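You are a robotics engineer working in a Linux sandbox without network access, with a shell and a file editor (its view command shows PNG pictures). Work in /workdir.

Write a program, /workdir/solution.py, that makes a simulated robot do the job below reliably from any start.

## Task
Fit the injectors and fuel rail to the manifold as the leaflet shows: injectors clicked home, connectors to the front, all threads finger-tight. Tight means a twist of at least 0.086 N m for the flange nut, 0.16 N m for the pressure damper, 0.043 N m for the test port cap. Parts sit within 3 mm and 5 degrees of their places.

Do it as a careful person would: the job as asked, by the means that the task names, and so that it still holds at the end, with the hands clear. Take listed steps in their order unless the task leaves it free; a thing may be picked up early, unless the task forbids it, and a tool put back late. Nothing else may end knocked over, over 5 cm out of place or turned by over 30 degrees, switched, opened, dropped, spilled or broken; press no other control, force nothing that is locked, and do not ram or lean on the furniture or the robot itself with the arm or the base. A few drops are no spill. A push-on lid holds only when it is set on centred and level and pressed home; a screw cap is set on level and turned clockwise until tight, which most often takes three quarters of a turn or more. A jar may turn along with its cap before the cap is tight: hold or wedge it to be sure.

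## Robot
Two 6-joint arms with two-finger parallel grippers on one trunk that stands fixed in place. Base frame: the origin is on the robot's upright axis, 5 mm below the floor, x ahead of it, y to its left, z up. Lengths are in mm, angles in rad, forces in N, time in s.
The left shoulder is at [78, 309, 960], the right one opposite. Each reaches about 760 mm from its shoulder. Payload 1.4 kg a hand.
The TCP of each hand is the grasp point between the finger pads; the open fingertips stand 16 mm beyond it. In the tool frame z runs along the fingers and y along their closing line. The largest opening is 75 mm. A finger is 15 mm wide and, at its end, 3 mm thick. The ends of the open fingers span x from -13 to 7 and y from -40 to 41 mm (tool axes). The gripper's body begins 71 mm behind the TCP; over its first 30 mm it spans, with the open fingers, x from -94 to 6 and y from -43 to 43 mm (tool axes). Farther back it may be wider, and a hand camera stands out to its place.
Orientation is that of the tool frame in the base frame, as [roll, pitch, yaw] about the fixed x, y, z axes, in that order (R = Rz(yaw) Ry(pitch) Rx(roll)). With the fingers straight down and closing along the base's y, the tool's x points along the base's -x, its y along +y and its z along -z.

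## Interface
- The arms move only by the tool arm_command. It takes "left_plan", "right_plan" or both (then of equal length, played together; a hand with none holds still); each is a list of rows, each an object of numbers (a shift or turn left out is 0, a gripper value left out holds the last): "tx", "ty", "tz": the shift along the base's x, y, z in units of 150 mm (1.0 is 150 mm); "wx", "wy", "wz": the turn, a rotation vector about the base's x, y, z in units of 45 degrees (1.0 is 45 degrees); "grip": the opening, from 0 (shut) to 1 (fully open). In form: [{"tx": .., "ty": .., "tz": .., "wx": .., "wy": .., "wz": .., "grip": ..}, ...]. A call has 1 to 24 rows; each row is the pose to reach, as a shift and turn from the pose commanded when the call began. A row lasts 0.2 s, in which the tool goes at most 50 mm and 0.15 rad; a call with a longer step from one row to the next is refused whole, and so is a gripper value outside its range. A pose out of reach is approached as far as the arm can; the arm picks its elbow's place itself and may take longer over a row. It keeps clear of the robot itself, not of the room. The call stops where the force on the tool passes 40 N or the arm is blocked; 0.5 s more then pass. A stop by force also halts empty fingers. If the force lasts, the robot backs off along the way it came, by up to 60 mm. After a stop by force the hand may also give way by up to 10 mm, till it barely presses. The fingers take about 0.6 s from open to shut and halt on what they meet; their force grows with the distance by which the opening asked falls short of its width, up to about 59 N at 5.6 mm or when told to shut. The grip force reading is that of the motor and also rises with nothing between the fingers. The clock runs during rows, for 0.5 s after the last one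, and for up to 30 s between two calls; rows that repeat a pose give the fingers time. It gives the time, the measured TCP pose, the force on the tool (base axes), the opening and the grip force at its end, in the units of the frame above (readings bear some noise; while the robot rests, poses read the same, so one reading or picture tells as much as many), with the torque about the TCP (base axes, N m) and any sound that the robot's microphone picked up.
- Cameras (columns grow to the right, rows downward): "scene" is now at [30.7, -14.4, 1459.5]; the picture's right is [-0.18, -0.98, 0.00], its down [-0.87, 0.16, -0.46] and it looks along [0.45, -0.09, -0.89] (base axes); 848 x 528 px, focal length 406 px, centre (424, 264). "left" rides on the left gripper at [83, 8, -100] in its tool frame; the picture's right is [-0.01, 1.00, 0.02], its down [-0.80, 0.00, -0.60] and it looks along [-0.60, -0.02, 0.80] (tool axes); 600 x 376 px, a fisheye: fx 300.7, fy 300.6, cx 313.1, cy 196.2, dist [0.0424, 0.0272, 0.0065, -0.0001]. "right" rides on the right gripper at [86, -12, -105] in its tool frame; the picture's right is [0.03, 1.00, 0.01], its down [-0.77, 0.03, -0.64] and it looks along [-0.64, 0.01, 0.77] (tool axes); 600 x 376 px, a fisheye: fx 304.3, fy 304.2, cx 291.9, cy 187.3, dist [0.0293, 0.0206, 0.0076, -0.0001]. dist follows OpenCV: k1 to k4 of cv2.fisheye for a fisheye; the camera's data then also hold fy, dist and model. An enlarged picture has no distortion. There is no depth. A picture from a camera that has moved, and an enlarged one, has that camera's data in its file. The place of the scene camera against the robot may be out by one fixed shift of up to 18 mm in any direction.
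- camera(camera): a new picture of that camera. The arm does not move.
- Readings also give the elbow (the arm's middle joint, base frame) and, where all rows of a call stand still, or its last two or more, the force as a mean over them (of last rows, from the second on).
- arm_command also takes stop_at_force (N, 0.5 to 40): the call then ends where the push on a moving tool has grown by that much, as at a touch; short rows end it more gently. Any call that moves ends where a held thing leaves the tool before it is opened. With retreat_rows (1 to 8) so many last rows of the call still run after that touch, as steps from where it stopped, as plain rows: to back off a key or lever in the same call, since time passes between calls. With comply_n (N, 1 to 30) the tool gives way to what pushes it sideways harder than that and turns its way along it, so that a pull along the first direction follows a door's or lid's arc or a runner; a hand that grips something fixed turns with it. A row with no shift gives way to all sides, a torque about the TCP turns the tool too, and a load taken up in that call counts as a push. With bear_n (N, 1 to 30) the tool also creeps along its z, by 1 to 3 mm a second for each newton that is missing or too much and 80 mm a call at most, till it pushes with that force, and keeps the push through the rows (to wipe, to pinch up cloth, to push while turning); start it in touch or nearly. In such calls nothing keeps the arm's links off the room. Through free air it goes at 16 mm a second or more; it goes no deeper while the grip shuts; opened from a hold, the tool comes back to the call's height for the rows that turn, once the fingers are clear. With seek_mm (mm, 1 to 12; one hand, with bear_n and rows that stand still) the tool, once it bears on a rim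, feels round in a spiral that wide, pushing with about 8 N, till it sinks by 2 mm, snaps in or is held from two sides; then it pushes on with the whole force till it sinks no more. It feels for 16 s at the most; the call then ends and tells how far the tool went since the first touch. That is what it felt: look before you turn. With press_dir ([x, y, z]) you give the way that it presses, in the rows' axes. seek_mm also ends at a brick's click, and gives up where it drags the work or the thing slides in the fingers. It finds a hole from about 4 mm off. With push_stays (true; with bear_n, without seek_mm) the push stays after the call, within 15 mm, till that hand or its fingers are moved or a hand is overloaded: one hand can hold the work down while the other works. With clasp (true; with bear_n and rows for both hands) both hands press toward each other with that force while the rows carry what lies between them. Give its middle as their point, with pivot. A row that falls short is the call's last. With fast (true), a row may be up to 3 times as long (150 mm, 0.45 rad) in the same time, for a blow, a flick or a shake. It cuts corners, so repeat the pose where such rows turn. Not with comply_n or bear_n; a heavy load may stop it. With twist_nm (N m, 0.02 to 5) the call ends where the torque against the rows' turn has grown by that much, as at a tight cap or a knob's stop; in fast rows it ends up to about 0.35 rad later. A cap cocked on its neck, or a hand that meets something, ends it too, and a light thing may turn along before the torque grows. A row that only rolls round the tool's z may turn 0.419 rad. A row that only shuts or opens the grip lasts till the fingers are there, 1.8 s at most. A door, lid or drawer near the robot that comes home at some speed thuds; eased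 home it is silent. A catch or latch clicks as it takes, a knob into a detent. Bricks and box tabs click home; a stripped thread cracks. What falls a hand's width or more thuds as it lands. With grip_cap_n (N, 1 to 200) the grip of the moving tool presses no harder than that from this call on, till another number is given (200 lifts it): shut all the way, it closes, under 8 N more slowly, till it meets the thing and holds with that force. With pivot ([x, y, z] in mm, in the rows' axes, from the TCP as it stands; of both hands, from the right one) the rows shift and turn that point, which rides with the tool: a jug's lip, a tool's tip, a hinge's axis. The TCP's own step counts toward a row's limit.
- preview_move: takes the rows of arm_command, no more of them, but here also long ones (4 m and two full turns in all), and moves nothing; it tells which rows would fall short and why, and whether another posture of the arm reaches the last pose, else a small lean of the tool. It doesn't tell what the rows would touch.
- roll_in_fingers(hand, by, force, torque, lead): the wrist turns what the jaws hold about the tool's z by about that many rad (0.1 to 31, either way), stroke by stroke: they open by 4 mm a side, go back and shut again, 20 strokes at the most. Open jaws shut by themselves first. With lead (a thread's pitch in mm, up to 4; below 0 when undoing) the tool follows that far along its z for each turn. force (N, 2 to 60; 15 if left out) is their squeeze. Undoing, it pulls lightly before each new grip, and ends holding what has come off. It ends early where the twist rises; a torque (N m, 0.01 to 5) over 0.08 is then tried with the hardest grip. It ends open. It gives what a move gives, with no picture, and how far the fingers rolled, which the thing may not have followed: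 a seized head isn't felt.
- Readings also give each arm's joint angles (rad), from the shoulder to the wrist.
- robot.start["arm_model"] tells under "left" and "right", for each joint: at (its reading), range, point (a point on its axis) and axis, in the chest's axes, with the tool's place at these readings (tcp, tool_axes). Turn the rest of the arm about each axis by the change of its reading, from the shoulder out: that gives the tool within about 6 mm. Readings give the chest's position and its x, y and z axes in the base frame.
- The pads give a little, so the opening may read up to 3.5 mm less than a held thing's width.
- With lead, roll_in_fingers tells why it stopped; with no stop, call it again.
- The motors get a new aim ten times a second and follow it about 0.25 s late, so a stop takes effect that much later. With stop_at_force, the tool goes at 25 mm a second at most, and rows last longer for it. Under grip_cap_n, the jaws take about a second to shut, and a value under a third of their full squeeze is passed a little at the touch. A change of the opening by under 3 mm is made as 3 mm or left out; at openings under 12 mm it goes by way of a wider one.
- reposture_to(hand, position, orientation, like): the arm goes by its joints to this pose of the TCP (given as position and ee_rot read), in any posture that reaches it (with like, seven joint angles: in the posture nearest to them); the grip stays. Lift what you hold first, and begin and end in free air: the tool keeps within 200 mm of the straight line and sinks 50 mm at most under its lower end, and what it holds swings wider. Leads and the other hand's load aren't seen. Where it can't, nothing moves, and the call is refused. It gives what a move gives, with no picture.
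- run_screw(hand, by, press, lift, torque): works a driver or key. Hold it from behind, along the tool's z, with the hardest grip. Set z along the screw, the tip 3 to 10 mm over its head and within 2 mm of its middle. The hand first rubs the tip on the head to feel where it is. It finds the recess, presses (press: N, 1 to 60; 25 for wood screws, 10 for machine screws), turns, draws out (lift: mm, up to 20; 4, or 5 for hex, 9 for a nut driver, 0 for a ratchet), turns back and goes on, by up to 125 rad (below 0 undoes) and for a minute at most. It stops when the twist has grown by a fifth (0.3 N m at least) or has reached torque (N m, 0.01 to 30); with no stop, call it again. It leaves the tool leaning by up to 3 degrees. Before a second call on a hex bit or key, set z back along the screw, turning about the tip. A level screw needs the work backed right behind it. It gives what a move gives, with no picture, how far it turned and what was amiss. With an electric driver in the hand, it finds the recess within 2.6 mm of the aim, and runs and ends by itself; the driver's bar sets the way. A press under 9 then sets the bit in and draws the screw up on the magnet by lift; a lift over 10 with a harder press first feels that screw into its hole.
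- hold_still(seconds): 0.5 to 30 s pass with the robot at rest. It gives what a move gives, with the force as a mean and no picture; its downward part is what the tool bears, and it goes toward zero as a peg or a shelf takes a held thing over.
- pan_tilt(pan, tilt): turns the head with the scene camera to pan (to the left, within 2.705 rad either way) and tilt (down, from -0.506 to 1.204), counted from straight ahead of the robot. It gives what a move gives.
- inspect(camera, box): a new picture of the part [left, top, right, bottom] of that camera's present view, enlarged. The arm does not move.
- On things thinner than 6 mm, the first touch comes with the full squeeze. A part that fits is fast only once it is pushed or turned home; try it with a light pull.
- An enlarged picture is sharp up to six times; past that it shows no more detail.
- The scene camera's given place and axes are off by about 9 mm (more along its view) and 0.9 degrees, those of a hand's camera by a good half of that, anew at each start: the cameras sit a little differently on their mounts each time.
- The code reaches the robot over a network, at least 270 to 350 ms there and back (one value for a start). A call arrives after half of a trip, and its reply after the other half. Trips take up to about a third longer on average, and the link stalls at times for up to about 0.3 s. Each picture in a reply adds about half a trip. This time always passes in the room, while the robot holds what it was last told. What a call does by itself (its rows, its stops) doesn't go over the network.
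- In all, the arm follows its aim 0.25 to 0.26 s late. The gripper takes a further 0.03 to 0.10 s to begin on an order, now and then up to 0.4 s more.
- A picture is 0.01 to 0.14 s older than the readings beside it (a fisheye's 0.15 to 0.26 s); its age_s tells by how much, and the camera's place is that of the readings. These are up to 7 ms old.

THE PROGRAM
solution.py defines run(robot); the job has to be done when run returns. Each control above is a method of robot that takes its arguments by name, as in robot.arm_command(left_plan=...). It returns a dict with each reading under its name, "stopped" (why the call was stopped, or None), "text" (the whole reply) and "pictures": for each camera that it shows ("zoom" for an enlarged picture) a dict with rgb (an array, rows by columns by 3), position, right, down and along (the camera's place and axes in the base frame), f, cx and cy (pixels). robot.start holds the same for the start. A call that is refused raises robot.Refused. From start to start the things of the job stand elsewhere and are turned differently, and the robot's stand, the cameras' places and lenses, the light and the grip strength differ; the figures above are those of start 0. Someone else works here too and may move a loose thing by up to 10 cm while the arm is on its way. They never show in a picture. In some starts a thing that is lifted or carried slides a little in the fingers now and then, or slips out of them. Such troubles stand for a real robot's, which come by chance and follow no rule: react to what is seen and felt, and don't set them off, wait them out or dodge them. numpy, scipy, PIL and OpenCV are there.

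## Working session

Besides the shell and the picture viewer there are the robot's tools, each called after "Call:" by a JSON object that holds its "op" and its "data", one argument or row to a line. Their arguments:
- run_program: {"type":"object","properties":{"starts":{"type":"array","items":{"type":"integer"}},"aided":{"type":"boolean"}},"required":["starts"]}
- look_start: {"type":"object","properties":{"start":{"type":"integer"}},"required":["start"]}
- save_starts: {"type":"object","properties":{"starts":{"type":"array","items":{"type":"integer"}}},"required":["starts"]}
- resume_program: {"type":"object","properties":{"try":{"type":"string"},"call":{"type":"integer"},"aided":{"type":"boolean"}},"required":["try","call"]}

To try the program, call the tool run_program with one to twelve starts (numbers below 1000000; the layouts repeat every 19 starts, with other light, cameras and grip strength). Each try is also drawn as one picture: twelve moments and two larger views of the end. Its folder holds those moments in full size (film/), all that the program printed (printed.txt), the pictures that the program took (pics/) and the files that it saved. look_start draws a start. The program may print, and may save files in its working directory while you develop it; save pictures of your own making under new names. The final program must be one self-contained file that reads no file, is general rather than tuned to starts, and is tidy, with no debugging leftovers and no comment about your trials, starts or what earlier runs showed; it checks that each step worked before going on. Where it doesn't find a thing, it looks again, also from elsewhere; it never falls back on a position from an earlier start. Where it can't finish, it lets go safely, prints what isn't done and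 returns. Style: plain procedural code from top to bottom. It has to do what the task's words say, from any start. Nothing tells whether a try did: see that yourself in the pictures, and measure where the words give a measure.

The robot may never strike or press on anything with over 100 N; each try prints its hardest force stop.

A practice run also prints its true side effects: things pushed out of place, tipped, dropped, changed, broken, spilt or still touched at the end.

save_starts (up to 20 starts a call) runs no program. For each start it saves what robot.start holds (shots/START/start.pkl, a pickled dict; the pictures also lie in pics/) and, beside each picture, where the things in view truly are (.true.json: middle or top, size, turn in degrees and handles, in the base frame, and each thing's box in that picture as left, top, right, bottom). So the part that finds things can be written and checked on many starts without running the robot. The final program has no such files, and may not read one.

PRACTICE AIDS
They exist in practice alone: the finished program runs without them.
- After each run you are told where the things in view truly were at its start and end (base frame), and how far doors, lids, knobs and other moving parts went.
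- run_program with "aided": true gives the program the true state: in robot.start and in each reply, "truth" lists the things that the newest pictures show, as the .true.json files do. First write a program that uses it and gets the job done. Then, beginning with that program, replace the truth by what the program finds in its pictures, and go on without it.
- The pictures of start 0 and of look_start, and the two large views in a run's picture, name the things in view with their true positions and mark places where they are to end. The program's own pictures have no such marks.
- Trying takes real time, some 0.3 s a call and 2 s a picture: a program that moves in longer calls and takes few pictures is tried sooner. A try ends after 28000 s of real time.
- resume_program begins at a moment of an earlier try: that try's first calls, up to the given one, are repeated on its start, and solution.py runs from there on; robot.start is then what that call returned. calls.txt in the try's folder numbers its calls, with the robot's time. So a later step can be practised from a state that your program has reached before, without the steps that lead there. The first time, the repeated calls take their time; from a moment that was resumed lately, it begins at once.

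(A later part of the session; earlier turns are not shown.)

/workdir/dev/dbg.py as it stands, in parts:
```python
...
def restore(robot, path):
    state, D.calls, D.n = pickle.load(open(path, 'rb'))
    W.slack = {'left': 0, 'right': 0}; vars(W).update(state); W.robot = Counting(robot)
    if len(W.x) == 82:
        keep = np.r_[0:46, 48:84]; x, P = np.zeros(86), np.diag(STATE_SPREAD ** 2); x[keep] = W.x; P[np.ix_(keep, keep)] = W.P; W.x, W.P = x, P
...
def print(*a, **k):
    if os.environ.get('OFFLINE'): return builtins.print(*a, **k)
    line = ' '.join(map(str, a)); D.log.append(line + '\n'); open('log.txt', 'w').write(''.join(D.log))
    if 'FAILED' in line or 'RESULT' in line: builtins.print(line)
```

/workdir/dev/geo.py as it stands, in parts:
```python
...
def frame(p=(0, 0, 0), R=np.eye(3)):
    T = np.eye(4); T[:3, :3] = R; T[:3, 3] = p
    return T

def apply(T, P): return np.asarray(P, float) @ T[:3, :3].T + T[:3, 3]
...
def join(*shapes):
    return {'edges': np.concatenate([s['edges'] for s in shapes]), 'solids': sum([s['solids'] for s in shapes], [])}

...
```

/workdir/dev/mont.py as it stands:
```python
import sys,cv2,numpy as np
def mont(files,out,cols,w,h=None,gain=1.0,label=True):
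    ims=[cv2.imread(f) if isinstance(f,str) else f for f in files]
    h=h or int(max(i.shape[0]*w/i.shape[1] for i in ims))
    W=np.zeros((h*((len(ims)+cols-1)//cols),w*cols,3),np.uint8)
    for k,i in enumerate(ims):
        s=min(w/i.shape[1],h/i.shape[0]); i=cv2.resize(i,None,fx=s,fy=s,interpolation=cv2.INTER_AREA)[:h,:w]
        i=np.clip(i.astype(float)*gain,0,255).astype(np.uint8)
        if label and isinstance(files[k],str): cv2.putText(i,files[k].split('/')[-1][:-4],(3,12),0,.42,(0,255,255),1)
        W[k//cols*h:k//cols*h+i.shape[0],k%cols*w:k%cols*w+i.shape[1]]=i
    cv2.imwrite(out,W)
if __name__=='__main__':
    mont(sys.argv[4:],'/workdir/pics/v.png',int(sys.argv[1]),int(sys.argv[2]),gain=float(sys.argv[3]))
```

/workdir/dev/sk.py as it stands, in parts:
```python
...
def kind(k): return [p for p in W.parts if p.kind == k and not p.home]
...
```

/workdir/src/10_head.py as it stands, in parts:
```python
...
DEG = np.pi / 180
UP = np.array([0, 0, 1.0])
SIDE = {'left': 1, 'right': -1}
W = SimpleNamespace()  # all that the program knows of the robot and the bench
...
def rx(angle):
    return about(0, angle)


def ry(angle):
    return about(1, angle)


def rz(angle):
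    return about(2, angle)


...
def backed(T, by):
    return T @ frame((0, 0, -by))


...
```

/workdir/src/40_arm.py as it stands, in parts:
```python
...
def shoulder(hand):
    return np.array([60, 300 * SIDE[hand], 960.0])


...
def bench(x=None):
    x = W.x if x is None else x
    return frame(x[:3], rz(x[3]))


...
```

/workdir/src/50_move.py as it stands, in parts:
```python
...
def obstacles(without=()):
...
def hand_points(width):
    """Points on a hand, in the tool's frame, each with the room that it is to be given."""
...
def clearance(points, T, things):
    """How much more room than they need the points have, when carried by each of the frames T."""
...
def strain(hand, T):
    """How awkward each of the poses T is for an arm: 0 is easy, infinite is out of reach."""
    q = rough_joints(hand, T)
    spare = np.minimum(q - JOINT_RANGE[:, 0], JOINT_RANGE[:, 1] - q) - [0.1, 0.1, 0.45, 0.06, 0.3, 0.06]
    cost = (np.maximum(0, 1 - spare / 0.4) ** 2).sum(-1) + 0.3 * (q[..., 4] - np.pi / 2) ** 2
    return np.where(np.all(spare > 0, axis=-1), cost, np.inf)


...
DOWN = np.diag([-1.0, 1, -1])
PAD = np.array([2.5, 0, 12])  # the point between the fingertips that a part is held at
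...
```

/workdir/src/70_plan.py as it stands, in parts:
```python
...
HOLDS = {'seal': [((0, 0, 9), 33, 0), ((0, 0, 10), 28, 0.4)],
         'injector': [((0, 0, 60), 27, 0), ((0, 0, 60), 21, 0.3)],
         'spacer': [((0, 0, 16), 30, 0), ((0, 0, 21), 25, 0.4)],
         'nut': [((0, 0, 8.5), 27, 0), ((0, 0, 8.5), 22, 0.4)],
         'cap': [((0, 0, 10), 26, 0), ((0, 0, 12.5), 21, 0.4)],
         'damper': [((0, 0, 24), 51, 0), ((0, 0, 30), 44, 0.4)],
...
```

```bash
cd /workdir && cat src/60_see.py src/70_plan.py dev/dbg.py mk.sh
```

```text
# ---------------------------------------------------------------- looking

def placed(parts):
    return [moved(SHAPES[part.kind], part.T) for part in parts if part.T is not None]


def blockers(hand, without=None):
    """All that hides things from a hand's camera, but for the manifold and the part without."""
    solids = own_hand(hand) + sum([shape['solids'] for shape in placed(part for part in W.parts if part is not without)], [])
    if W.held[hand] and W.held[hand] is not without:
        solids += moved(SHAPES[W.held[hand].kind], tool(hand) @ W.held[hand].in_hand)['solids']
    return solids


def take_bearings(hand, pivot):
    """Learns from a picture of the manifold where the hand is."""
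    pic, drift, kept = snap(hand), np.arange(len(W.x))[BLOCK[hand]][18:24], W.P.copy()
    for doubt in (0, 5):
        W.P[drift, drift] += (doubt * DRIFT) ** 2
        if learn(lambda x: eye(hand, x), MANIFOLD, pic, pivot, blockers(hand), 0.38):
            return True
    W.P = kept
    return False


def calibrate(hand):
    """Learns how the camera sits from its own fingers, and the joints' errors from views of the manifold."""
    for width in (20, 45, 75):
        set_jaws(hand, width)
        pic = snap(hand, tool(hand)[:3, 3], 60 + width)
        learn(lambda x: mount(hand, x), finger_shape(opening(hand)), pic, np.zeros(3), [PALM])
    random, views = np.random.default_rng(1), []
    for _ in range(1500):
        R = pointing(random.uniform(-np.pi, np.pi), random.uniform(-10, 45) * DEG)
        T = frame((random.uniform(-160, 120), random.uniform(-260, 260), random.uniform(200, 240)), R)
        seen = apply(inv(T @ mount(hand)), [(x, y, 40) for x in (0, 90) for y in BOSSES])
        share = np.mean((abs(seen[:, 0]) < seen[:, 2]) & (abs(seen[:, 1]) < 0.6 * seen[:, 2]) & (seen[:, 2] < 420))
        if share > 0.6 and strain(hand, T) < 1 and clearance(hand_points(75), T, obstacles()) > 18:
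            views.append(joints_for(hand, T))
    if not views:
        return False
    done = [np.median(views, axis=0)]
    for k in range(5):
        distance = np.min([norm(views - q, axis=1) for q in done], axis=0)
        done.append(views[distance.argmax() if k else distance.argmin()])
        travel(hand, done[-1])
        take_bearings(hand, np.array([40, 0, 40.0]))
    park(hand)
    return True


def locate(hand, part, pics, spread):
    """Fits a part that rests somewhere. Tells whether it is there."""
    middle = apply(part.T, (0, 0, SIZES[part.kind][1] / 2))
    pics = [{**pic, 'T': eye(hand)} for pic in pics]
    fit = search(SHAPES[part.kind], part.T, pics, spread, middle, blockers(hand, part) + MANIFOLD['solids'])
    DEBUG('locate', fit, part, pics)
    if fit.quality > 0.35 and fit.count > 25:
        part.T = fit.T
        return True
    return False


def locate_in_hand(hand, pics, spread):
    """Fits the part that a hand holds. Tells whether it is as expected."""
    part = W.held[hand]
    T = tool(hand)
    pics = [{**pic, 'T': eye(hand)} for pic in pics]
    shape = SHAPES[part.kind]
    if part.kind == 'seal':
        across = part.in_hand[1, :3]
        shape = moved(shape, frame(R=np.eye(3) - np.outer(across, across) * (1 - min(1, (opening(hand) + 0.3) / 21.9))))
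    fit = search(shape, T @ part.in_hand, pics, np.kron(np.eye(2), T[:3, :3]) @ spread, apply(T, PAD), blockers(hand, part) + MANIFOLD['solids'])
    DEBUG('held', fit, part, pics, shape)
    if fit.quality > 0.3 and fit.count > 25:
        part.in_hand = inv(T) @ fit.T
        return True
    return False


# ---------------------------------------------------------------- choosing a grip

AZIMUTHS = np.arange(36) * 10 * DEG
TILTS = np.array([-40, -30, -20, -10, 0, 10, 15, 20, 25, 30, 35, 40, 44, 48, 55, 62]) * DEG
TOOL_AXES = np.array([[pointing(azimuth, tilt) for azimuth in AZIMUTHS] for tilt in TILTS])
# The holds of each kind: the point that is gripped, the opening to come with, and what the hold costs.
HOLDS = {'seal': [((0, 0, 9), 33, 0), ((0, 0, 10), 28, 0.4)],
         'injector': [((0, 0, 60), 27, 0), ((0, 0, 60), 21, 0.3)],
         'spacer': [((0, 0, 16), 30, 0), ((0, 0, 21), 25, 0.4)],
         'nut': [((0, 0, 8.5), 27, 0), ((0, 0, 8.5), 22, 0.4)],
         'cap': [((0, 0, 10), 26, 0), ((0, 0, 12.5), 21, 0.4)],
         'damper': [((0, 0, 24), 51, 0), ((0, 0, 30), 44, 0.4)],
         'rail': [((0, y, 23), 36, (y / 40) ** 2) for y in range(-50, 51, 10)]}
FORCES = {'seal': 20, 'injector': 200, 'spacer': 30, 'nut': 30, 'cap': 15, 'damper': 40, 'rail': 200}


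def grips(kind):
    """The tool's frames in a part's frame, by hold, tilt and azimuth."""
    return np.array([frame(point - TOOL_AXES @ PAD, TOOL_AXES) for point, _, _ in HOLDS[kind]])


def pose_costs(T, width, things, lift):
    """For each hand, the cost of the poses T, which it comes to along its fingers and lifts straight up from."""
    ways = [T, backed(T, 15), backed(T, 40), raised(T, lift)]
    cost = np.array([np.max([strain(hand, way) for way in ways], axis=0) for hand in SIDE])
    for way in ways:
        reached = (cost < np.inf).any(0)
        if reached.any():
            room = clearance(hand_points(width), way[reached], things)
            cost[:, reached] += np.where(room > 0, np.maximum(0, 1 - room / 5) ** 2 / 2, np.inf)
    return cost


def grip_costs(part, T, lift=30):
    """The costs of holding a part at T, by hand, hold, tilt and azimuth."""
    things, cost = obstacles([part]), []
    allowed = abs(np.cos(AZIMUTHS)) < 0.01 if part.kind == 'rail' else AZIMUTHS >= 0
    for G, (_, width, extra) in zip(grips(part.kind), HOLDS[part.kind]):
        cost.append(np.full((2,) + G.shape[:2], np.inf))
        cost[-1][..., allowed] = pose_costs(T @ G[:, allowed], width, things, lift) + extra + TILTS[:, None] ** 2
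    return np.stack(cost, 1)


def best_carry(part, source, target, goal, keyed):
    """The cheapest grip that suits both ends of a carry. Unless it is keyed, the part may arrive turned about its axis."""
    total = source + (target if keyed else target.min(-1, keepdims=True))
    hand, hold, tilt, start = np.unravel_index(total.argmin(), total.shape)
    end = start if keyed else target[hand, hold, tilt].argmin()
    return SimpleNamespace(cost=total.min(), hand=list(SIDE)[hand], grip=grips(part.kind)[hold, tilt, start], width=HOLDS[part.kind][hold][1],
                           goal=goal @ frame(R=rz(AZIMUTHS[end] - AZIMUTHS[start])), tilt=TILTS[tilt], hold=hold)
# ---------------------------------------------------------------- development only
import pickle, time, os
np.set_printoptions(precision=2, suppress=True, linewidth=200)
D = SimpleNamespace(seen={}, n=0, calls=0, pics=[], t0=time.time())
VERBOSE = False
def deg(x): return np.r_[x[:3], np.degrees(x[3:])]
def overlay(name, pic, shape, solids=()):
    im = np.ascontiguousarray(np.clip(pic['rgb'][:, :, ::-1] * 1.4, 0, 255).astype(np.uint8))
    P = outline(shape, pic, solids, 5)[0]
    if len(P):
        for u, v in project(pic, P): im[int(round(v)), int(round(u))] = (0, 255, 0)
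    D.n += 1
    cv2.imwrite(f'o{D.n:03d}_{name}.jpg', im, [cv2.IMWRITE_JPEG_QUALITY, 92])
def DEBUG(what, fit, *a):
    if what == 'learn':
        if norm(fit.x) > 4.5 or not a[1] and fit.count > 60 or VERBOSE: print(f'  [{D.calls}] learn q={fit.quality:.2f} n={fit.count} |x|={norm(fit.x):.1f}', deg(untwist(fit.T, a[0])), 'sd', np.sqrt(np.diag(fit.spread))[:3], '' if a[1] else 'REJECTED')
    elif what == 'locate':
        overlay('locate_' + a[0].kind, a[1][-1], moved(SHAPES[a[0].kind], fit.T))
        print(f'  [{D.calls}] locate {a[0].kind} o{D.n} q={fit.quality:.2f} n={fit.count}', deg(gap(a[0].T, fit.T)), fit.T[:3, 3])
    elif what == 'held':
        hand = [h for h in SIDE if W.held[h] is a[0]][0]
        overlay('held_' + a[0].kind, a[1][-1], moved(a[2], fit.T))
        print(f'  [{D.calls}] held {a[0].kind} o{D.n} q={fit.quality:.2f} n={fit.count}', deg(gap(a[0].in_hand, inv(tool(hand)) @ fit.T)), 'sd', np.sqrt(np.diag(fit.spread))[:3])
def say(*a): print(f'[{D.calls}]', *a)
class Counting:
    def __init__(self, robot): self.robot, self.start = robot, robot.start
    def __getattr__(self, name):
        def call(**k):
            D.calls += 1
            r = getattr(self.robot, name)(**k)
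            if 'truth' in r:
                D.truth = r['truth']
                for t in D.truth: D.seen[t['name'], tuple(np.round(t['centre']))] = t
            if r.get('stopped'): say('stopped:', r['stopped'])
            extra = [l for l in r['text'].split('\n') if not l.startswith(('time', 'left', 'right', 'chest', 'head', 'truth', 'pictures', 'stopped'))]
            extra = [l for l in extra if l.strip()]
            if extra and name not in ('camera', 'inspect'): say('  text:', ' | '.join(extra)[:400])
            return r
        return call
def checkpoint(name):
    state = {k: v for k, v in vars(W).items() if k != 'robot'}
    pickle.dump((state, D.calls, D.n), open(f'ck_{name}.pkl', 'wb')); say('CHECKPOINT', name, 'real', round(time.time() - D.t0))
def restore(robot, path):
    state, D.calls, D.n = pickle.load(open(path, 'rb'))
    W.slack = {'left': 0, 'right': 0}; vars(W).update(state); W.robot = Counting(robot)
    if len(W.x) == 82:
        keep = np.r_[0:46, 48:84]; x, P = np.zeros(86), np.diag(STATE_SPREAD ** 2); x[keep] = W.x; P[np.ix_(keep, keep)] = W.P; W.x, W.P = x, P
def tell(hand, label=''):
    r = W.reading; T = tool(hand)
    say(label, 'pad', apply(T, PAD), 'F', bench()[:3, :3].T @ r[hand + '_ft_force'], 'tq', np.array(r[hand + '_ft_torque']), 'w', opening(hand), 'g', r[hand + '_grip_force'],
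        *(['part', (T @ W.held[hand].in_hand)[:3, 3], 'axis', np.degrees((T @ W.held[hand].in_hand)[:2, 2])] if W.held[hand] else []))
KINDS = {'injector seal': 'seal', 'rail spacer': 'spacer', 'flange nut': 'nut', 'test port cap': 'cap', 'pressure damper': 'damper', 'orange injector': 'injector', 'fuel rail': 'rail'}
def true_bench(truth):
    rail = [t for t in truth if t['name'] == 'fuel rail'][0]
    A = rz(np.radians(rail['yaw'] + 90)); O = np.array(rail['centre'], float); O[2] = rail['foot_top_z'][0] - 5
    return frame(O + A @ [86.6, -5.2, 0], A)
def true_parts(truth, M):
    parts = []
    for t in truth:
        if t['name'] in KINDS:
            kind = KINDS[t['name']]; p = apply(inv(M), t['centre']); yaw = np.radians(t['yaw']) - heading(M[:3, 0])
            T = frame((*p[:2], 0), rz(yaw + (np.pi / 6 if kind == 'nut' else 0)))
            if kind == 'rail': T = frame(RAIL_STAND)
            if kind == 'injector':
                R = rz(yaw - np.pi / 2); T = frame(np.r_[p[:2], 4.5] - R @ [8, 0, 0], R)
            parts.append(SimpleNamespace(kind=kind, T=T, in_hand=None, home=False))
    return parts
def begin_aided(robot):
    W.robot, W.reading = Counting(robot), robot.start
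    W.lenses = robot.start['pictures']; W.head = stated_pose(W.lenses['scene'])
    W.mounts = {hand: inv(read_pose(hand)) @ stated_pose(W.lenses[hand]) for hand in SIDE}
    W.held = {hand: None for hand in SIDE}; W.slack = {'left': 0, 'right': 0}
    M = D.M = true_bench(robot.start['truth'])
    W.x = np.r_[M[:3, 3], heading(M[:3, 0]), np.zeros(6), ARM_MEAN, ARM_MEAN]; W.P = np.diag(STATE_SPREAD ** 2)
    W.parts = true_parts(robot.start['truth'], M)
    for hand in SIDE: park(hand)
    learn(lambda x: eye('scene', x), MANIFOLD, snap('scene', np.array([10, 30, 30.]), 340), np.array([40, 0, 40.]), [])
    snap('scene')
    W.parts = true_parts(D.truth, M)
    for hand in SIDE: calibrate(hand)
    if VERBOSE: show_state(M)
def show_state(M=None):
    sd = np.sqrt(np.diag(W.P))
    say('bench', W.x[:3], np.degrees(W.x[3]), 'sd', sd[:3], *(['true', M[:3, 3], np.degrees(heading(M[:3, 0]))] if M is not None else []))
    for hand in SIDE:
        b = W.x[BLOCK[hand]][:36].reshape(6, 6)
        say(hand, 'off', np.degrees(b[0]), 'slope', np.degrees(b[1]), 'sag', np.degrees(b[2]) * 1000, 'mount', deg(b[4]), 'foot', deg(b[5]), 'stretch', W.x[BLOCK[hand]][36:])


def run(robot):
    import traceback
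    try: main(robot)
    except Exception as e: say('FAILED', repr(e), [f'{f.name}:{f.lineno}' for f in traceback.extract_tb(e.__traceback__)][1:])
    checkpoint('end')
    open('log.txt', 'w').write(''.join(D.log))
D.log = []
import builtins
def print(*a, **k):
    if os.environ.get('OFFLINE'): return builtins.print(*a, **k)
    line = ' '.join(map(str, a)); D.log.append(line + '\n'); open('log.txt', 'w').write(''.join(D.log))
    if 'FAILED' in line or 'RESULT' in line: builtins.print(line)
#!/bin/bash
# development build: src + debugging helpers + the given experiment files
cd /workdir && cat src/[1-8]*.py dev/dbg.py "$@" > solution.py && python -m py_compile solution.py && wc -l solution.py
```

```bash
cd /workdir && cat dev/sk.py dev/th.py dev/x5.py dev/lib.py
```

```text
def spin(kind): return {'injector': 12, 'nut': 20, 'damper': 20, 'rail': 1}.get(kind, 0.01)
def middle_of(part, T=None): return apply(part.T if T is None else T, (0, 0, SIZES[part.kind][1] / 2))
def view(hand, part, T=None, margin=50):
    return [snap(hand) if part.kind == 'rail' else snap(hand, middle_of(part, T), margin + SIZES[part.kind][1])]
def pick(part, c, lift=30, lean=0.4):
    hand = c.hand
    if opening(hand) > c.width + 3: set_jaws(hand, c.width)
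    travel(hand, backed(part.T @ c.grip, 40), c.width)
    take_bearings(hand, middle_of(part))
    assert locate(hand, part, view(hand, part), loose([5, 5, 0.7], [lean, lean, spin(part.kind)]))
    T = part.T @ c.grip
    glide(hand, backed(T, 10), 4); glide(hand, T, 1); say('grasp err', deg(gap(tool(hand), T)))
    assert locate(hand, part, view(hand, part, margin=40), loose([2, 2, 0.7], [1, 1, spin(part.kind) / 4]))
    set_jaws(hand, 0, FORCES[part.kind]); tell(hand, 'shut')
    part.in_hand = inv(tool(hand)) @ part.T
    R = Rotation.from_rotvec([np.arcsin(-part.in_hand[1, 2]) * np.sign(-part.in_hand[2, 2]), 0, 0]).as_matrix()
    part.in_hand = frame(PAD - R @ PAD, R) @ part.in_hand
    part.in_hand[1, 3] = 0; part.T = None; W.held[hand] = part
    nudge(hand, UP * lift, 3); tell(hand, 'up')
def in_hand_spread(hand, kind, mm, degrees):
    ray = unit(PAD - mount(hand)[:3, 3]); S = loose([mm, .4, mm], degrees)
    if kind == 'seal': S[:3, :3] = (np.eye(3) - 0.9 * np.outer(ray, ray)) @ S[:3, :3]
    return S
def hover(hand, goal, height, keyed=False, rounds=4):
    part = W.held[hand]
    travel(hand, raised(goal @ inv(part.in_hand), height + 10))
    for k in range(rounds):
        take_bearings(hand, goal[:3, 3])
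        if k < 2: assert locate_in_hand(hand, view(hand, part, tool(hand) @ part.in_hand, 45), in_hand_spread(hand, part.kind, 1, [.7, 2, max(1, spin(part.kind) / 4)]))
        now = tool(hand) @ part.in_hand
        want = raised(goal, height) if keyed else frame(goal[:3, 3] + UP * height, Rotation.from_rotvec(np.cross(now[:3, 2], UP)).as_matrix() @ now[:3, :3])
        e = gap(now, want); say('hover err', deg(e))
        if k == rounds - 1 or k and norm(e[:2]) < 0.8 and norm(e[3:]) < (0.4 if part.kind == 'rail' else 1) * DEG: break
        glide(hand, want @ inv(part.in_hand), 0.7)
    tell(hand, 'hover')
def bear(hand, force, rows=6, **k):
    return command('arm_command', **{hand + '_plan': [row(np.zeros(6))] * rows}, bear_n=force, press_dir=[0, 0, -1], **k)
def let_go(hand, goal, width):
    part = W.held[hand]
    part.T = tool(hand) @ part.in_hand; part.T[:3, 3] = goal[:3, 3]; W.held[hand] = None
    set_jaws(hand, width); tell(hand, 'open')
    return part
def check(hand, part, lean=5):
    take_bearings(hand, middle_of(part)); ok = locate(hand, part, view(hand, part), loose([1.5, 1.5, 3], [lean, lean, spin(part.kind) / 2]))
    say('CHECK', part.kind, ok, part.T[:3, 3], 'tilt', np.degrees(part.T[:2, 2]), 'yaw', round(np.degrees(heading(part.T[:3, 0])), 1)); return ok
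def kind(k): return [p for p in W.parts if p.kind == k and not p.home]
def choose(k, goal, lift, keyed=False):
    opts = [(best_carry(part, grip_costs(part, part.T, 30), grip_costs(part, goal, lift), goal, keyed), part) for part in kind(k)]
    c, part = min(opts, key=lambda o: o[0].cost); say('plan', k, part.T[:3, 3], '->', goal[:3, 3], c.hand, 'cost', round(c.cost, 2), 'tilt', round(np.degrees(c.tilt)), 'hold', c.hold)
    assert c.cost < np.inf
    for h in SIDE:
        if h != c.hand: park(h)
    return part, c
def shot(name, cam, point, span):
    pic = snap(cam, np.array(point, float), span); cv2.imwrite(f's_{name}.jpg', np.clip(pic['rgb'][:, :, ::-1] * 1.4, 0, 255).astype(np.uint8)); return pic
SEATS = {'nut': 133.1, 'cap': 136.5, 'damper': 137.3}
def stroke_plan(part, seat):
    cost = grip_costs(part, seat, 15); best = None
    for n in (12, 9, 6):
        run = np.max([np.roll(cost, k, -1) for k in range(n + 1)], axis=0)
        if run.min() < np.inf: break
    hand, hold, tilt, end = np.unravel_index(run.argmin(), run.shape)
    say('stroke', list(SIDE)[hand], 'hold', hold, 'tilt', np.degrees(TILTS[tilt]), 'from az', end * 10, 'span', n * 10, 'cost', run.min())
    return hand, hold, tilt, end, n
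def arc(hand, T0, centre, angle, dz=0, width=None, step=0.14, **k):
    n = int(np.ceil(abs(angle) / step))
    path = [joints_for(hand, twist(np.r_[0, 0, dz * s, 0, 0, angle * s], centre) @ T0) for s in np.arange(1, n + 1) / n]
    return follow(hand, path, width, **k)
def on_axis(hand, part, seat):
    take_bearings(hand, seat[:3, 3]); part.T[:2, 3] = seat[:2, 3]; part.T[:3, :3] = rz(heading(part.T[:3, 0]))
    ok = locate(hand, part, view(hand, part), loose([.15, .15, 2], [.2, .2, 20]))
    tr = [t for t in getattr(D, 'truth', []) if KINDS.get(t['name']) == part.kind and t['centre'][2] > 850]
    say('AXIS', ok, part.T[:3, 3], 'yaw', round(np.degrees(heading(part.T[:3, 0])) % 60, 1), [(t['foot_top_z'], t['yaw']) for t in tr])
def main(robot):
    restore(robot, '/workdir/runs/017_start4/ck_injectors.pkl')
    for x, y in STUDS[::-1]:
        goal = frame((x, y, POST_TOP))
        part, c = choose('spacer', goal, 50); hand = c.hand
        pick(part, c)
        hover(hand, c.goal, 45)
        bear(hand, 5, 18); tell(hand, 'bear')
        if (tool(hand) @ part.in_hand)[2, 3] > POST_TOP + 3: bear(hand, 6, seek_mm=3); tell(hand, 'seek')
        let_go(hand, goal, c.width)
        glide(hand, raised(c.goal @ c.grip, 22), 5); assert check(hand, part, 2)
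        part.home = True
    checkpoint('spacers')
    goal = frame((0, 0, 99.5))
    part, c = choose('rail', goal, 22, True); hand = c.hand
    pick(part, c, 30)
    checkpoint('railup')
    hover(hand, goal, 20, True, 6)
    shot('hover', 'scene', (0, 0, 110), 260)
    checkpoint('railhover')
    for f in (4, 10, 18):
        bear(hand, f); tell(hand, f'bear {f}'); take_bearings(hand, goal[:3, 3]); locate_in_hand(hand, [snap(hand)], loose(1, 1)); tell(hand, 'seen')
        shot(f'bear{f}', 'scene', (0, 0, 110), 260)
import os; os.environ["OFFLINE"]="1"
import glob,json
for f in sorted(glob.glob('/workdir/src/[1-8]*.py'))+['/workdir/dev/dbg.py']: exec(compile(open(f).read(),f,'exec'))
import sys; sys.path.insert(0,'/workdir/dev')
from mont import mont
def loadpic(path):
    c=json.load(open(path[:-4]+'.json')); c['rgb']=cv2.imread(path)[:,:,::-1].copy(); c['T']=stated_pose(c); return c
def drawn(pic,shape,solids=(),gain=1.4,spacing=5,im=None,col=(0,255,0)):
    if im is None: im=np.ascontiguousarray(np.clip(pic['rgb'][:,:,::-1]*float(gain),0,255).astype(np.uint8))
    P=outline(shape,pic,solids,spacing)[0]
    if len(P):
        for u,v in project(pic,P): im[int(round(v)),int(round(u))]=col
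    return im
```

```bash
cd /workdir && cat dev/x2.py dev/x3.py dev/x4.py dev/x6.py dev/x7.py dev/mont.py; ls runs; ls shots/0 shots/0/pics; ls data; df -h . | tail -1
```

```text
def run(robot):
    restore(robot, '/workdir/runs/016_start4/ck_seals.pkl')
    for y in (-132, -44, 44, 132):
        goal = frame((0, y, 40.3), rz(np.pi))
        try:
            part, c = choose('injector', goal, 35, True); assert c.cost < np.inf
            goals = [goal]
        except AssertionError:
            goals = [frame((0, 44, 41.3), rz(2.2)), goal]
        for g in goals:
            part, c = choose('injector', g, 35, True); hand = c.hand
            pick(hand, part, c.start, c.tilt, 35, 1.5)
            hover(hand, g, c.end, c.tilt, 23, True)
            bear(hand, 6, seek_mm=3); tell(hand, 'seek')
            if g is goal:
                for f in (16, 22, 28):
                    r = bear(hand, f); tell(hand, f'bear {f}')
                    if 'snap' in r['text']: print(r.keys()); break
                bear(hand, 1); tell(hand, 'unload')
            let_go(hand, g)
            glide(hand, raised(grip_frame('injector', g, c.end, c.tilt), 22), 5); assert check(hand, part, 2)
        part.home = True
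    checkpoint('injectors')
    for x, y in STUDS:
        goal = frame((x, y, POST_TOP))
        part, c = choose('spacer', goal, 50); hand = c.hand
        pick(hand, part, c.start, c.tilt)
        hover(hand, goal, c.end, c.tilt, 45)
        bear(hand, 6, seek_mm=3); tell(hand, 'seek')
        let_go(hand, goal)
        glide(hand, raised(grip_frame('spacer', goal, c.end, c.tilt), 22), 5); assert check(hand, part, 2)
        part.home = True
    checkpoint('spacers')
def run(robot):
    restore(robot, '/workdir/runs/010_start4/ck_cal.pkl')
    hand, T0 = 'right', raised(grip_frame('spacer', frame((38, 88, POST_TOP)), 45 * DEG, 38 * DEG), 60)
    travel(hand, T0, 30)
    rnd = np.random.default_rng(0); off = np.zeros(6)
    for k in range(10):
        new = rnd.normal(size=6) * np.r_[2, 2, 2, np.ones(3) * 0.2 * DEG]
        step = new - off; off = new; before = read_pose(hand)
        command('arm_command', **{hand + '_plan': [row(step * np.sin(np.pi / 2 * i / 3)) for i in range(1, 4)]})
        a = read_pose(hand); command('hold_still', seconds=1.0); b = read_pose(hand)
        say(step[:3], gap(before, a)[:3], gap(a, b)[:3], W.reading[hand + '_ft_force'])
    for k in range(12):
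        before = read_pose(hand); nudge(hand, UP * (0.7 if k < 6 else -0.7)); say(gap(before, read_pose(hand))[:3], W.reading[hand + '_ft_force'])
def run(robot):
    begin_aided(robot); out = []

    def keep(cam, pic): out.append({**{k: v for k, v in pic.items() if k not in ('rgb', 'tones')}, 'cam': cam, 'jpg': cv2.imencode('.png', pic['rgb'])[1], 'blockers': own_hand(cam) if cam != 'scene' else []})
    keep('scene', snap('scene'))
    for x in (-80, 190):
        for y in (-400, -135, 135, 400): keep('scene', snap('scene', np.array([x, y, 10.]), 270))
    rnd = np.random.default_rng(0)
    for zone in [(150, -110), (150, 110), (0, -370), (170, -370), (0, 370), (170, 370)]:
        if abs(zone[1]) > 200 and len(true_parts(list(D.seen.values()), D.M)) >= 15: break
        P = np.array([(zone[0] + dx, zone[1] + dy, 5.) for dx in (-25, 0, 50) for dy in (-100, 0, 100)]); best = []
        for hand in SIDE:
            Ts = np.array([frame((rnd.uniform(-100, 160), zone[1] + rnd.uniform(-250, 250), rnd.uniform(220, 330)), pointing(rnd.uniform(-np.pi, np.pi), rnd.uniform(-20, 30) * DEG)) for _ in range(1500)])
            Ts = Ts[strain(hand, Ts) < 1.2]
            if len(Ts): Ts = Ts[clearance(hand_points(75), Ts, np.r_[obstacles(), [(400, 0, 170, 260, 0, 270)]]) > 18]
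            for T in Ts:
                C = T @ mount(hand); seen = apply(inv(C), P)
                ok = (abs(seen[:, 0]) < 0.9 * seen[:, 2]) & (seen[:, 1] < 0.1 * seen[:, 2]) & (seen[:, 1] > -0.6 * seen[:, 2]) & ~hidden(P, C[:3, 3], MANIFOLD['solids'])
                best.append((ok.sum() - norm(seen, axis=1).mean() / 300, hand, T))
        if not best: continue
        score, hand, T = max(best, key=lambda b: b[0])
        travel(hand, T); take_bearings(hand, np.array([*zone, 0.]))
        keep(hand, snap(hand)); keep(hand, snap(hand, np.array([*zone, 0.]), 250)); park(hand)
    W.parts = true_parts(list(D.seen.values()), D.M)
    pickle.dump(dict(pics=out, truth=list(D.seen.values()), M=D.M), open('survey.pkl', 'wb'))
    checkpoint('cal'); say(len(W.parts))
def main(robot):
    restore(robot, '/workdir/data/cal4.pkl'); hand = 'right'
    for k, q in enumerate([[0.26, 0.7, 1.25, 1.1, 1.64, -0.94], [0.26, 1.0, 0.8, 1.3, 1.64, -0.94], [0.26, 1.08, 0.66, 1.34, 1.64, -0.94], [0.26, 1.15, 0.56, 1.36, 1.64, -0.94], [0.26, 1.0, 0.8, 1.3, 1.64, -0.94]]):
        travel(hand, np.array(q))
        if k == 3: print(W.reading['text'])
        say(joints(hand), W.reading['chest position'] if 'chest position' in W.reading else list(W.reading), W.reading['right_elbow'])
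        for again in range(2):
            pic = snap(hand); fit = search(MANIFOLD, np.eye(4), [pic], loose(4, 1.5), tool(hand)[:3, 3], blockers(hand))
            say('   hand', f'q={fit.quality:.2f}', deg(gap(tool(hand), inv(fit.T) @ tool(hand))))
        pic = snap('scene', np.array([10, 30, 30.]), 340); fit = search(MANIFOLD, np.eye(4), [pic], loose(4, .5), np.zeros(3), [])
        say('   scene', f'q={fit.quality:.2f}', deg(untwist(inv(fit.T))), pic['position'])
        if k == 3: shot('wide', 'scene', (100, -200, 100), 900)
def truth_yaw(k): return [t['yaw'] for t in D.truth if KINDS.get(t['name']) == k and t['centre'][2] > 850]
def law(hand, k, p, force, width):
    part = [q for q in W.parts if q.kind == k and q.home][0]; part.T = frame(p, rz(heading(part.T[:3, 0]))); centre = np.array(p, float); seat = frame(p)
    cost = np.max([np.roll(grip_costs(part, part.T, 25), s, -1) for s in range(-6, 7)], axis=0)[list(SIDE).index(hand)]
    if k == 'nut': cost[..., np.arange(36) % 6 != 0] = np.inf
    G = grips(k)[np.unravel_index(cost.argmin(), cost.shape)]
    travel(hand, backed(part.T @ G, 30), width); yaw = heading(part.T[:3, 0]); on_axis(hand, part, seat)
    T = frame(p, rz(heading(part.T[:3, 0]) if k == 'nut' else yaw)) @ G; glide(hand, T, 1); take_bearings(hand, centre); glide(hand, T, 1)
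    set_jaws(hand, 0, force); T = tool(hand); y0 = heading(T[:3, 1]); say(k, 'gripped', truth_yaw(k)); out = []
    for a in list(range(5, 31, 5)) + list(range(26, -27, -4)):
        step = gap(read_pose(hand), forward(hand, joints_for(hand, twist(np.r_[0, 0, 0, 0, 0, a * DEG], centre) @ T))[0])
        r = command('arm_command', **{hand + '_plan': [row(step)] * 3})
        F = bench()[:3, :3].T @ r[hand + '_ft_force']; tq = r[hand + '_ft_torque'][2] + np.cross(tool(hand)[:3, 3] - centre, F)[2] / 1000
        say(a, round(np.degrees(wrap(heading(tool(hand)[:3, 1]) - y0)), 1), truth_yaw(k), round(tq, 2), opening(hand))
    set_jaws(hand, width); say('open', truth_yaw(k)); glide(hand, raised(tool(hand), 25), 5); snap(hand); say('up', truth_yaw(k))
def main(robot):
    restore(robot, '/workdir/runs/030_start4/ck_end.pkl')
    law('right', 'damper', (0, -136, 137.9), 200, 51); park('right')
    law('left', 'cap', (0, 130, 137.9), 40, 26)
    law('left', 'nut', (38, 88, 134.6), 40, 26)
import sys,cv2,numpy as np
def mont(files,out,cols,w,h=None,gain=1.0,label=True):
    ims=[cv2.imread(f) if isinstance(f,str) else f for f in files]
    h=h or int(max(i.shape[0]*w/i.shape[1] for i in ims))
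    W=np.zeros((h*((len(ims)+cols-1)//cols),w*cols,3),np.uint8)
    for k,i in enumerate(ims):
        s=min(w/i.shape[1],h/i.shape[0]); i=cv2.resize(i,None,fx=s,fy=s,interpolation=cv2.INTER_AREA)[:h,:w]
        i=np.clip(i.astype(float)*gain,0,255).astype(np.uint8)
        if label and isinstance(files[k],str): cv2.putText(i,files[k].split('/')[-1][:-4],(3,12),0,.42,(0,255,255),1)
        W[k//cols*h:k//cols*h+i.shape[0],k%cols*w:k%cols*w+i.shape[1]]=i
    cv2.imwrite(out,W)
if __name__=='__main__':
    mont(sys.argv[4:],'/workdir/pics/v.png',int(sys.argv[1]),int(sys.argv[2]),gain=float(sys.argv[3]))
001_start0
004_start0
005_start0
005_start3
006_start10
006_start2
007_start3
008_start3
009_start3
010_start4
011_start4
012_start4
013_start4
014_start4
015_start4
016_start4
017_start4
018_start4
019_start4
020_start0
020_start1
021_start1
021_start2
021_start3
021_start4
021_start5
021_start6
021_start7
021_start8
021_start9
022_start10
022_start11
022_start12
022_start13
022_start14
022_start15
022_start16
022_start17
022_start18
023_start4
024_start4
025_start4
026_start4
027_start4
028_start4
029_start4
030_start4
031_start4
shots/0:
pics
start.pkl

shots/0/pics:
000_left.json
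000_left.png
000_left.true.json
000_right.json
000_right.png
000_right.true.json
000_scene.json
000_scene.png
000_scene.true.json
cal0.pkl
cal1.pkl
cal10.pkl
cal11.pkl
cal12.pkl
cal13.pkl
cal14.pkl
cal15.pkl
cal16.pkl
cal17.pkl
cal18.pkl
cal2.pkl
cal3.pkl
cal4.pkl
cal5.pkl
cal6.pkl
cal7.pkl
cal8.pkl
cal9.pkl
survey0.pkl
survey1.pkl
survey10.pkl
survey11.pkl
survey12.pkl
survey13.pkl
survey14.pkl
survey15.pkl
survey16.pkl
survey17.pkl
survey18.pkl
survey2.pkl
survey3.pkl
survey4.pkl
survey5.pkl
survey6.pkl
survey7.pkl
survey8.pkl
survey9.pkl
/dev/vda        252G  2.1G   80G   3% /
```

View /workdir/start0/pics/000_scene.png

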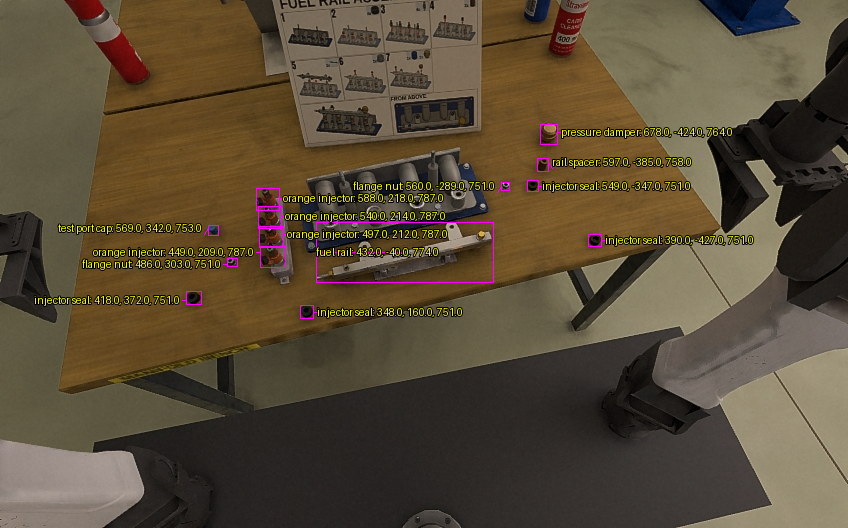

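```bash
cd /workdir && cat > dev/p1.py <<'EOF'
exec(open('/workdir/dev/lib.py').read())
import sys
hard={0:[(136,47)],1:[(-83,438),(117,-115)],2:[(180,288)],6:[(261,-346),(183,-69),(142,-86)],7:[(270,149)],8:[(275,-284),(170,-40),(141,-135)],10:[(120,-118)],12:[(130,-122),(155,22)],16:[(170,137),(129,172)],17:[(145,344),(-83,-223)],18:[(182,-362),(153,-32)]}
az=np.arange(72)*5*DEG; tl=np.arange(-40,76,4)*DEG
for n,ps in hard.items():
    restore(SimpleNamespace(start=None),f'/workdir/data/cal{n}.pkl')
    for p in ps:
        part=min(W.parts,key=lambda q:norm(q.T[:2,3]-p)); things=obstacles([part]); out=[]
        d=[round(norm((apply(bench(),part.T[:3,3])-shoulder(h))[:2])) for h in SIDE]
        for lean in (0,8,15,22,30,40,50):
            best=(-99,)
            for s in (-1,1):
                R=rz(az)[None]@rx(s*lean*DEG)@ry(-tl)[:,None]@DOWN
                for point,width,_ in HOLDS[part.kind]:
                  for up in (0,2):
                    T=frame(part.T[:3,3]+point+UP*up-R@PAD,R)
                    for h in SIDE:
                        ok=(strain(h,T)<np.inf)&(strain(h,backed(T,30))<np.inf)
                        if ok.any():
                            room=np.minimum(clearance(hand_points(width),T[ok],things),clearance(hand_points(width),backed(T[ok],30),things)); i=room.argmax(); a,b=np.argwhere(ok)[i]
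                            if room[i]>best[0]: best=(round(room[i],1),h[0],s*lean,round(tl[a]/DEG),round(az[b]/DEG))
            out.append(' '.join(map(str,best)))
        print(n,part.kind,p,d,' | '.join(out))
EOF
time python dev/p1.py
```

```text
0 spacer (136, 47) [653, 667] -10.2 r 0 44 10 | -8.9 l 8 48 285 | -7.5 l 15 48 275 | -9.0 l -22 32 25 | -4.1 l -30 24 30 | -8.5 r 40 20 320 | -14.2 r 50 4 325
1 seal (-83, 438) [698, 688] -6.7 r 0 48 60 | -10.7 r -8 48 70 | -14.0 r -15 48 70 | -7.9 r 22 44 20 | -1.1 r 30 36 5 | -1.3 l -40 0 115 | -2.8 l -50 0 95
1 cap (117, -115) [924, 449] 1.6 r 0 -4 355 | 2.7 r 8 -8 0 | 3.0 r 15 -4 0 | 3.1 r 22 -8 0 | 3.5 r 30 -4 5 | 3.0 r 40 -4 0 | 2.0 r 50 -4 0
2 seal (180, 288) [661, 756] 3.2 l 0 44 335 | -1.0 l 8 44 320 | 2.1 l 15 40 310 | 0.6 l 22 36 295 | 0.5 l -30 0 100 | -1.3 l -40 0 85 | -2.8 l -50 0 90
6 nut (261, -346) [1052, 684] -8.2 r 0 48 0 | -12.2 r -8 48 0 | -6.0 r -15 44 0 | -0.2 r -22 40 5 | -0.7 r -30 -12 100 | -0.9 r -40 0 65 | -2.0 r -50 0 50
6 cap (183, -69) [801, 583] -1.4 r 0 32 65 | 1.8 r -8 -4 115 | 3.0 r -15 12 55 | 4.6 r -22 8 50 | -3.1 r -30 4 50 | -4.8 r 40 -12 310 | -4.7 r 50 -16 310
6 damper (142, -86) [781, 540] 4.4 r 0 16 30 | 8.1 r -8 20 335 | 12.3 r 15 20 25 | 10.9 r 22 20 20 | 7.2 r 30 20 15 | 5.3 r 40 16 5 | 0.6 r 50 12 355
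7 nut (270, 149) [679, 778] -8.2 l 0 48 330 | -12.2 l -8 48 335 | -6.0 l 15 44 310 | -0.2 l 22 40 300 | -0.7 l 30 -12 225 | -0.9 l -40 0 70 | -2.0 l -50 0 55
8 spacer (275, -284) [978, 724] -24.6 r 0 60 0 | -28.4 r -8 60 0 | -21.8 r 15 56 335 | -24.0 r -22 56 0 | -17.4 r -30 52 10 | 8.5 r 40 -24 230 | 9.3 r 50 0 245
8 nut (170, -40) [737, 630] -16.9 r 0 40 340 | -12.2 r -8 48 75 | -6.0 r -15 36 80 | -5.7 r 22 -12 275 | -5.2 r 30 -12 290 | -6.0 r 40 4 300 | -13.4 r 50 12 340
8 cap (141, -135) [778, 587] -2.7 r 0 24 10 | -0.3 r 8 24 10 | -0.2 r 15 24 5 | 3.3 r 22 24 5 | 3.1 r 30 12 340 | 3.4 r 40 0 325 | 2.2 r 50 4 330
10 spacer (120, -118) [712, 589] -4.4 r 0 24 25 | -3.3 r -8 20 40 | -3.9 r -15 20 35 | -3.3 r -22 16 35 | -4.3 r 30 16 355 | -5.6 r 40 8 340 | -4.6 r 50 -4 330
12 damper (130, -122) [677, 634] -2.7 r 0 36 25 | -3.0 r -8 36 25 | -2.7 r 15 36 15 | -1.5 r 22 32 5 | -0.2 r 30 32 5 | 1.5 r 40 20 350 | 3.5 r 50 16 350
12 cap (155, 22) [633, 720] -12.4 l 0 40 10 | -12.2 l 8 48 280 | -6.0 l 15 44 270 | -6.0 l 22 8 240 | -6.0 l -30 -16 65 | -6.0 l -40 -12 50 | -12.4 l -50 4 35
16 seal (170, 137) [623, 746] -2.2 l 0 36 335 | -5.0 l -8 36 340 | -0.3 l -15 36 340 | -0.4 l -22 -24 90 | -0.4 l -30 -8 70 | -2.1 l -40 -8 55 | -4.9 l -50 -20 60
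16 nut (129, 172) [575, 736] -1.9 l 0 44 285 | 0.6 l -8 20 25 | 2.2 l -15 16 20 | 1.4 l -22 8 35 | -1.7 l 30 28 255 | -2.3 l 40 20 245 | -8.4 l -50 8 15
17 seal (145, 344) [786, 652] -6.7 r 0 48 80 | -1.0 r -8 44 90 | 2.1 r 15 40 5 | 0.7 r -22 32 95 | 0.5 r 30 0 300 | -1.3 r -40 0 125 | -3.2 r 50 -4 335
17 damper (-83, -223) [772, 197] -3.1 r 0 -40 5 | -2.0 r -8 -40 0 | 2.9 r -15 -40 345 | 4.7 r 22 -40 5 | 8.6 r 30 -36 10 | 7.6 r 40 -16 20 | 4.3 r 50 -12 20
18 seal (182, -362) [1032, 683] -6.7 r 0 48 330 | -10.7 r -8 48 0 | -4.5 r -15 44 0 | 0.5 r -22 40 10 | -1.0 r -30 32 30 | -1.3 r -40 0 65 | -2.8 r -50 0 50
18 damper (153, -32) [776, 631] -7.5 r 0 40 5 | -4.2 r 8 36 345 | -6.0 r 15 32 345 | -3.5 r 22 24 325 | -4.0 r 30 4 305 | -6.0 r 40 0 305 | -9.1 r 50 8 310
real	1m47.418s
user	1m45.407s
sys	0m1.903s
```

```bash
cd /workdir && cat > dev/p2.py <<'EOF'
exec(open('/workdir/dev/lib.py').read())
for n in range(19):
    restore(SimpleNamespace(start=None),f'/workdir/data/cal{n}.pkl')
    print(n,'sh',[np.round(apply(inv(bench()),shoulder(h))).astype(int).tolist() for h in SIDE],' '.join(f"{p.kind[:3]}({p.T[0,3]:.0f},{p.T[1,3]:.0f})" for p in sorted(W.parts,key=lambda p:p.kind) if p.kind!='rail'))
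EOF
python dev/p2.py
```

```text
0 sh [[-433, 369, 217], [-471, -230, 217]] cap(77,377) dam(132,-395) inj(-50,245) inj(-3,244) inj(42,244) inj(89,244) nut(-9,344) nut(24,-252) sea(9,-309) sea(-155,-378) sea(-156,211) sea(-72,417) spa(54,-350) spa(136,47)
1 sh [[-745, 218, 213], [-322, -208, 213]] cap(117,-115) dam(61,-227) inj(-50,245) inj(-3,245) inj(42,244) inj(88,244) nut(-131,229) nut(154,-84) sea(-165,159) sea(-27,325) sea(-55,-205) sea(-83,438) spa(-56,-321) spa(-145,-0)
2 sh [[-472, 399, 227], [-401, -197, 227]] cap(-70,349) dam(-89,-231) inj(-104,262) inj(-6,246) inj(40,246) inj(86,246) nut(12,392) nut(56,-363) sea(-21,342) sea(-123,-313) sea(-153,-121) sea(180,288) spa(-77,-366) spa(36,-217)
3 sh [[-374, 273, 221], [-418, -325, 221]] cap(-145,-167) dam(-137,-319) inj(-51,245) inj(-5,245) inj(41,245) inj(87,245) nut(152,263) nut(124,357) sea(1,-266) sea(151,192) sea(-18,365) sea(-35,-341) spa(166,-109) spa(-30,-239)
4 sh [[-350, 252, 215], [-340, -348, 215]] cap(-36,412) dam(152,-176) inj(-52,245) inj(-6,246) inj(40,246) inj(86,246) nut(143,455) nut(-65,430) sea(22,-231) sea(-41,-365) sea(185,265) sea(41,-307) spa(205,-153) spa(132,-74)
5 sh [[-338, 317, 217], [-382, -281, 217]] cap(-91,-371) dam(124,-298) inj(-52,245) inj(-6,245) inj(40,246) inj(86,246) nut(61,325) nut(-17,-233) sea(-177,167) sea(48,-248) sea(-74,488) sea(-161,34) spa(-146,-184) spa(228,-290)
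6 sh [[-426, 450, 223], [-394, -149, 223]] cap(183,-69) dam(142,-86) inj(-53,245) inj(-7,245) inj(39,246) inj(85,247) nut(-155,-16) nut(261,-346) sea(-145,-261) sea(-109,-395) sea(-65,-337) sea(-58,469) spa(55,-211) spa(159,226)
7 sh [[-389, 310, 218], [-373, -290, 218]] cap(51,-337) dam(-8,-210) inj(-50,245) inj(-4,245) inj(41,245) inj(88,245) nut(-52,402) nut(270,149) sea(-132,400) sea(186,-182) sea(-145,-25) sea(-155,304) spa(-42,-423) spa(33,-403)
8 sh [[-411, 412, 216], [-443, -187, 216]] cap(141,-135) dam(192,-198) inj(-91,244) inj(-5,245) inj(40,246) inj(86,246) nut(-130,265) nut(170,-40) sea(-102,-289) sea(-42,312) sea(-120,452) sea(-90,389) spa(275,-284) spa(-44,-272)
9 sh [[-415, 356, 224], [-343, -239, 224]] cap(121,-271) dam(-74,-220) inj(-81,253) inj(-5,246) inj(41,246) inj(86,246) nut(-142,341) nut(67,-321) sea(-59,-360) sea(-57,398) sea(-123,209) sea(208,309) spa(152,-378) spa(84,-208)
10 sh [[-407, 360, 216], [-456, -238, 216]] cap(-128,423) dam(-54,-256) inj(-51,245) inj(-5,245) inj(42,246) inj(87,246) nut(141,210) nut(-108,-303) sea(-142,226) sea(16,-209) sea(113,-317) sea(-126,330) spa(-56,-341) spa(120,-118)
11 sh [[-325, 99, 214], [-267, -498, 214]] cap(-88,-274) dam(174,-174) inj(-48,245) inj(-3,244) inj(44,244) inj(89,243) nut(-147,310) nut(-38,-372) sea(199,-212) sea(24,438) sea(-23,351) sea(146,92) spa(155,45) spa(165,-124)
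12 sh [[-436, 249, 221], [-461, -351, 221]] cap(155,22) dam(130,-122) inj(-51,245) inj(-6,246) inj(41,246) inj(87,246) nut(2,417) nut(-18,-364) sea(-22,316) sea(-90,306) sea(148,395) sea(-125,-327) spa(-75,-245) spa(29,-344)
13 sh [[-357, 232, 213], [-386, -367, 213]] cap(-94,-193) dam(-32,-256) inj(-51,269) inj(-2,244) inj(43,244) inj(89,244) nut(72,358) nut(166,-153) sea(125,185) sea(-68,491) sea(70,-283) sea(85,304) spa(48,-394) spa(230,-272)
14 sh [[-396, 422, 219], [-412, -177, 219]] cap(-91,308) dam(73,-215) inj(-75,229) inj(-5,245) inj(40,245) inj(86,245) nut(-39,-230) nut(-1,482) sea(-156,-191) sea(-23,-330) sea(-91,474) sea(24,326) spa(123,-249) spa(-63,-391)
15 sh [[-330, 295, 219], [-312, -304, 219]] cap(39,-227) dam(-57,-435) inj(-52,246) inj(-5,246) inj(40,246) inj(80,324) nut(-30,-332) nut(142,67) sea(-38,392) sea(73,-239) sea(201,245) sea(142,-33) spa(-81,-226) spa(135,-123)
16 sh [[-432, 298, 219], [-433, -302, 219]] cap(56,-266) dam(-57,-297) inj(-52,246) inj(-5,246) inj(40,246) inj(86,246) nut(-160,-331) nut(129,172) sea(-71,308) sea(170,137) sea(142,302) sea(-97,-382) spa(127,-404) spa(-157,1)
17 sh [[-641, 310, 220], [-269, -160, 220]] cap(-50,355) dam(-83,-223) inj(-50,245) inj(-4,245) inj(42,245) inj(88,245) nut(140,158) nut(-62,-313) sea(145,344) sea(-28,-369) sea(185,-391) sea(-155,282) spa(151,-336) spa(136,-131)
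18 sh [[-455, 450, 230], [-468, -149, 230]] cap(-54,-258) dam(153,-32) inj(-97,238) inj(-4,245) inj(42,245) inj(88,245) nut(-37,384) nut(176,399) sea(-141,-184) sea(-133,326) sea(182,-362) sea(-24,320) spa(-149,-42) spa(-103,-302)
```

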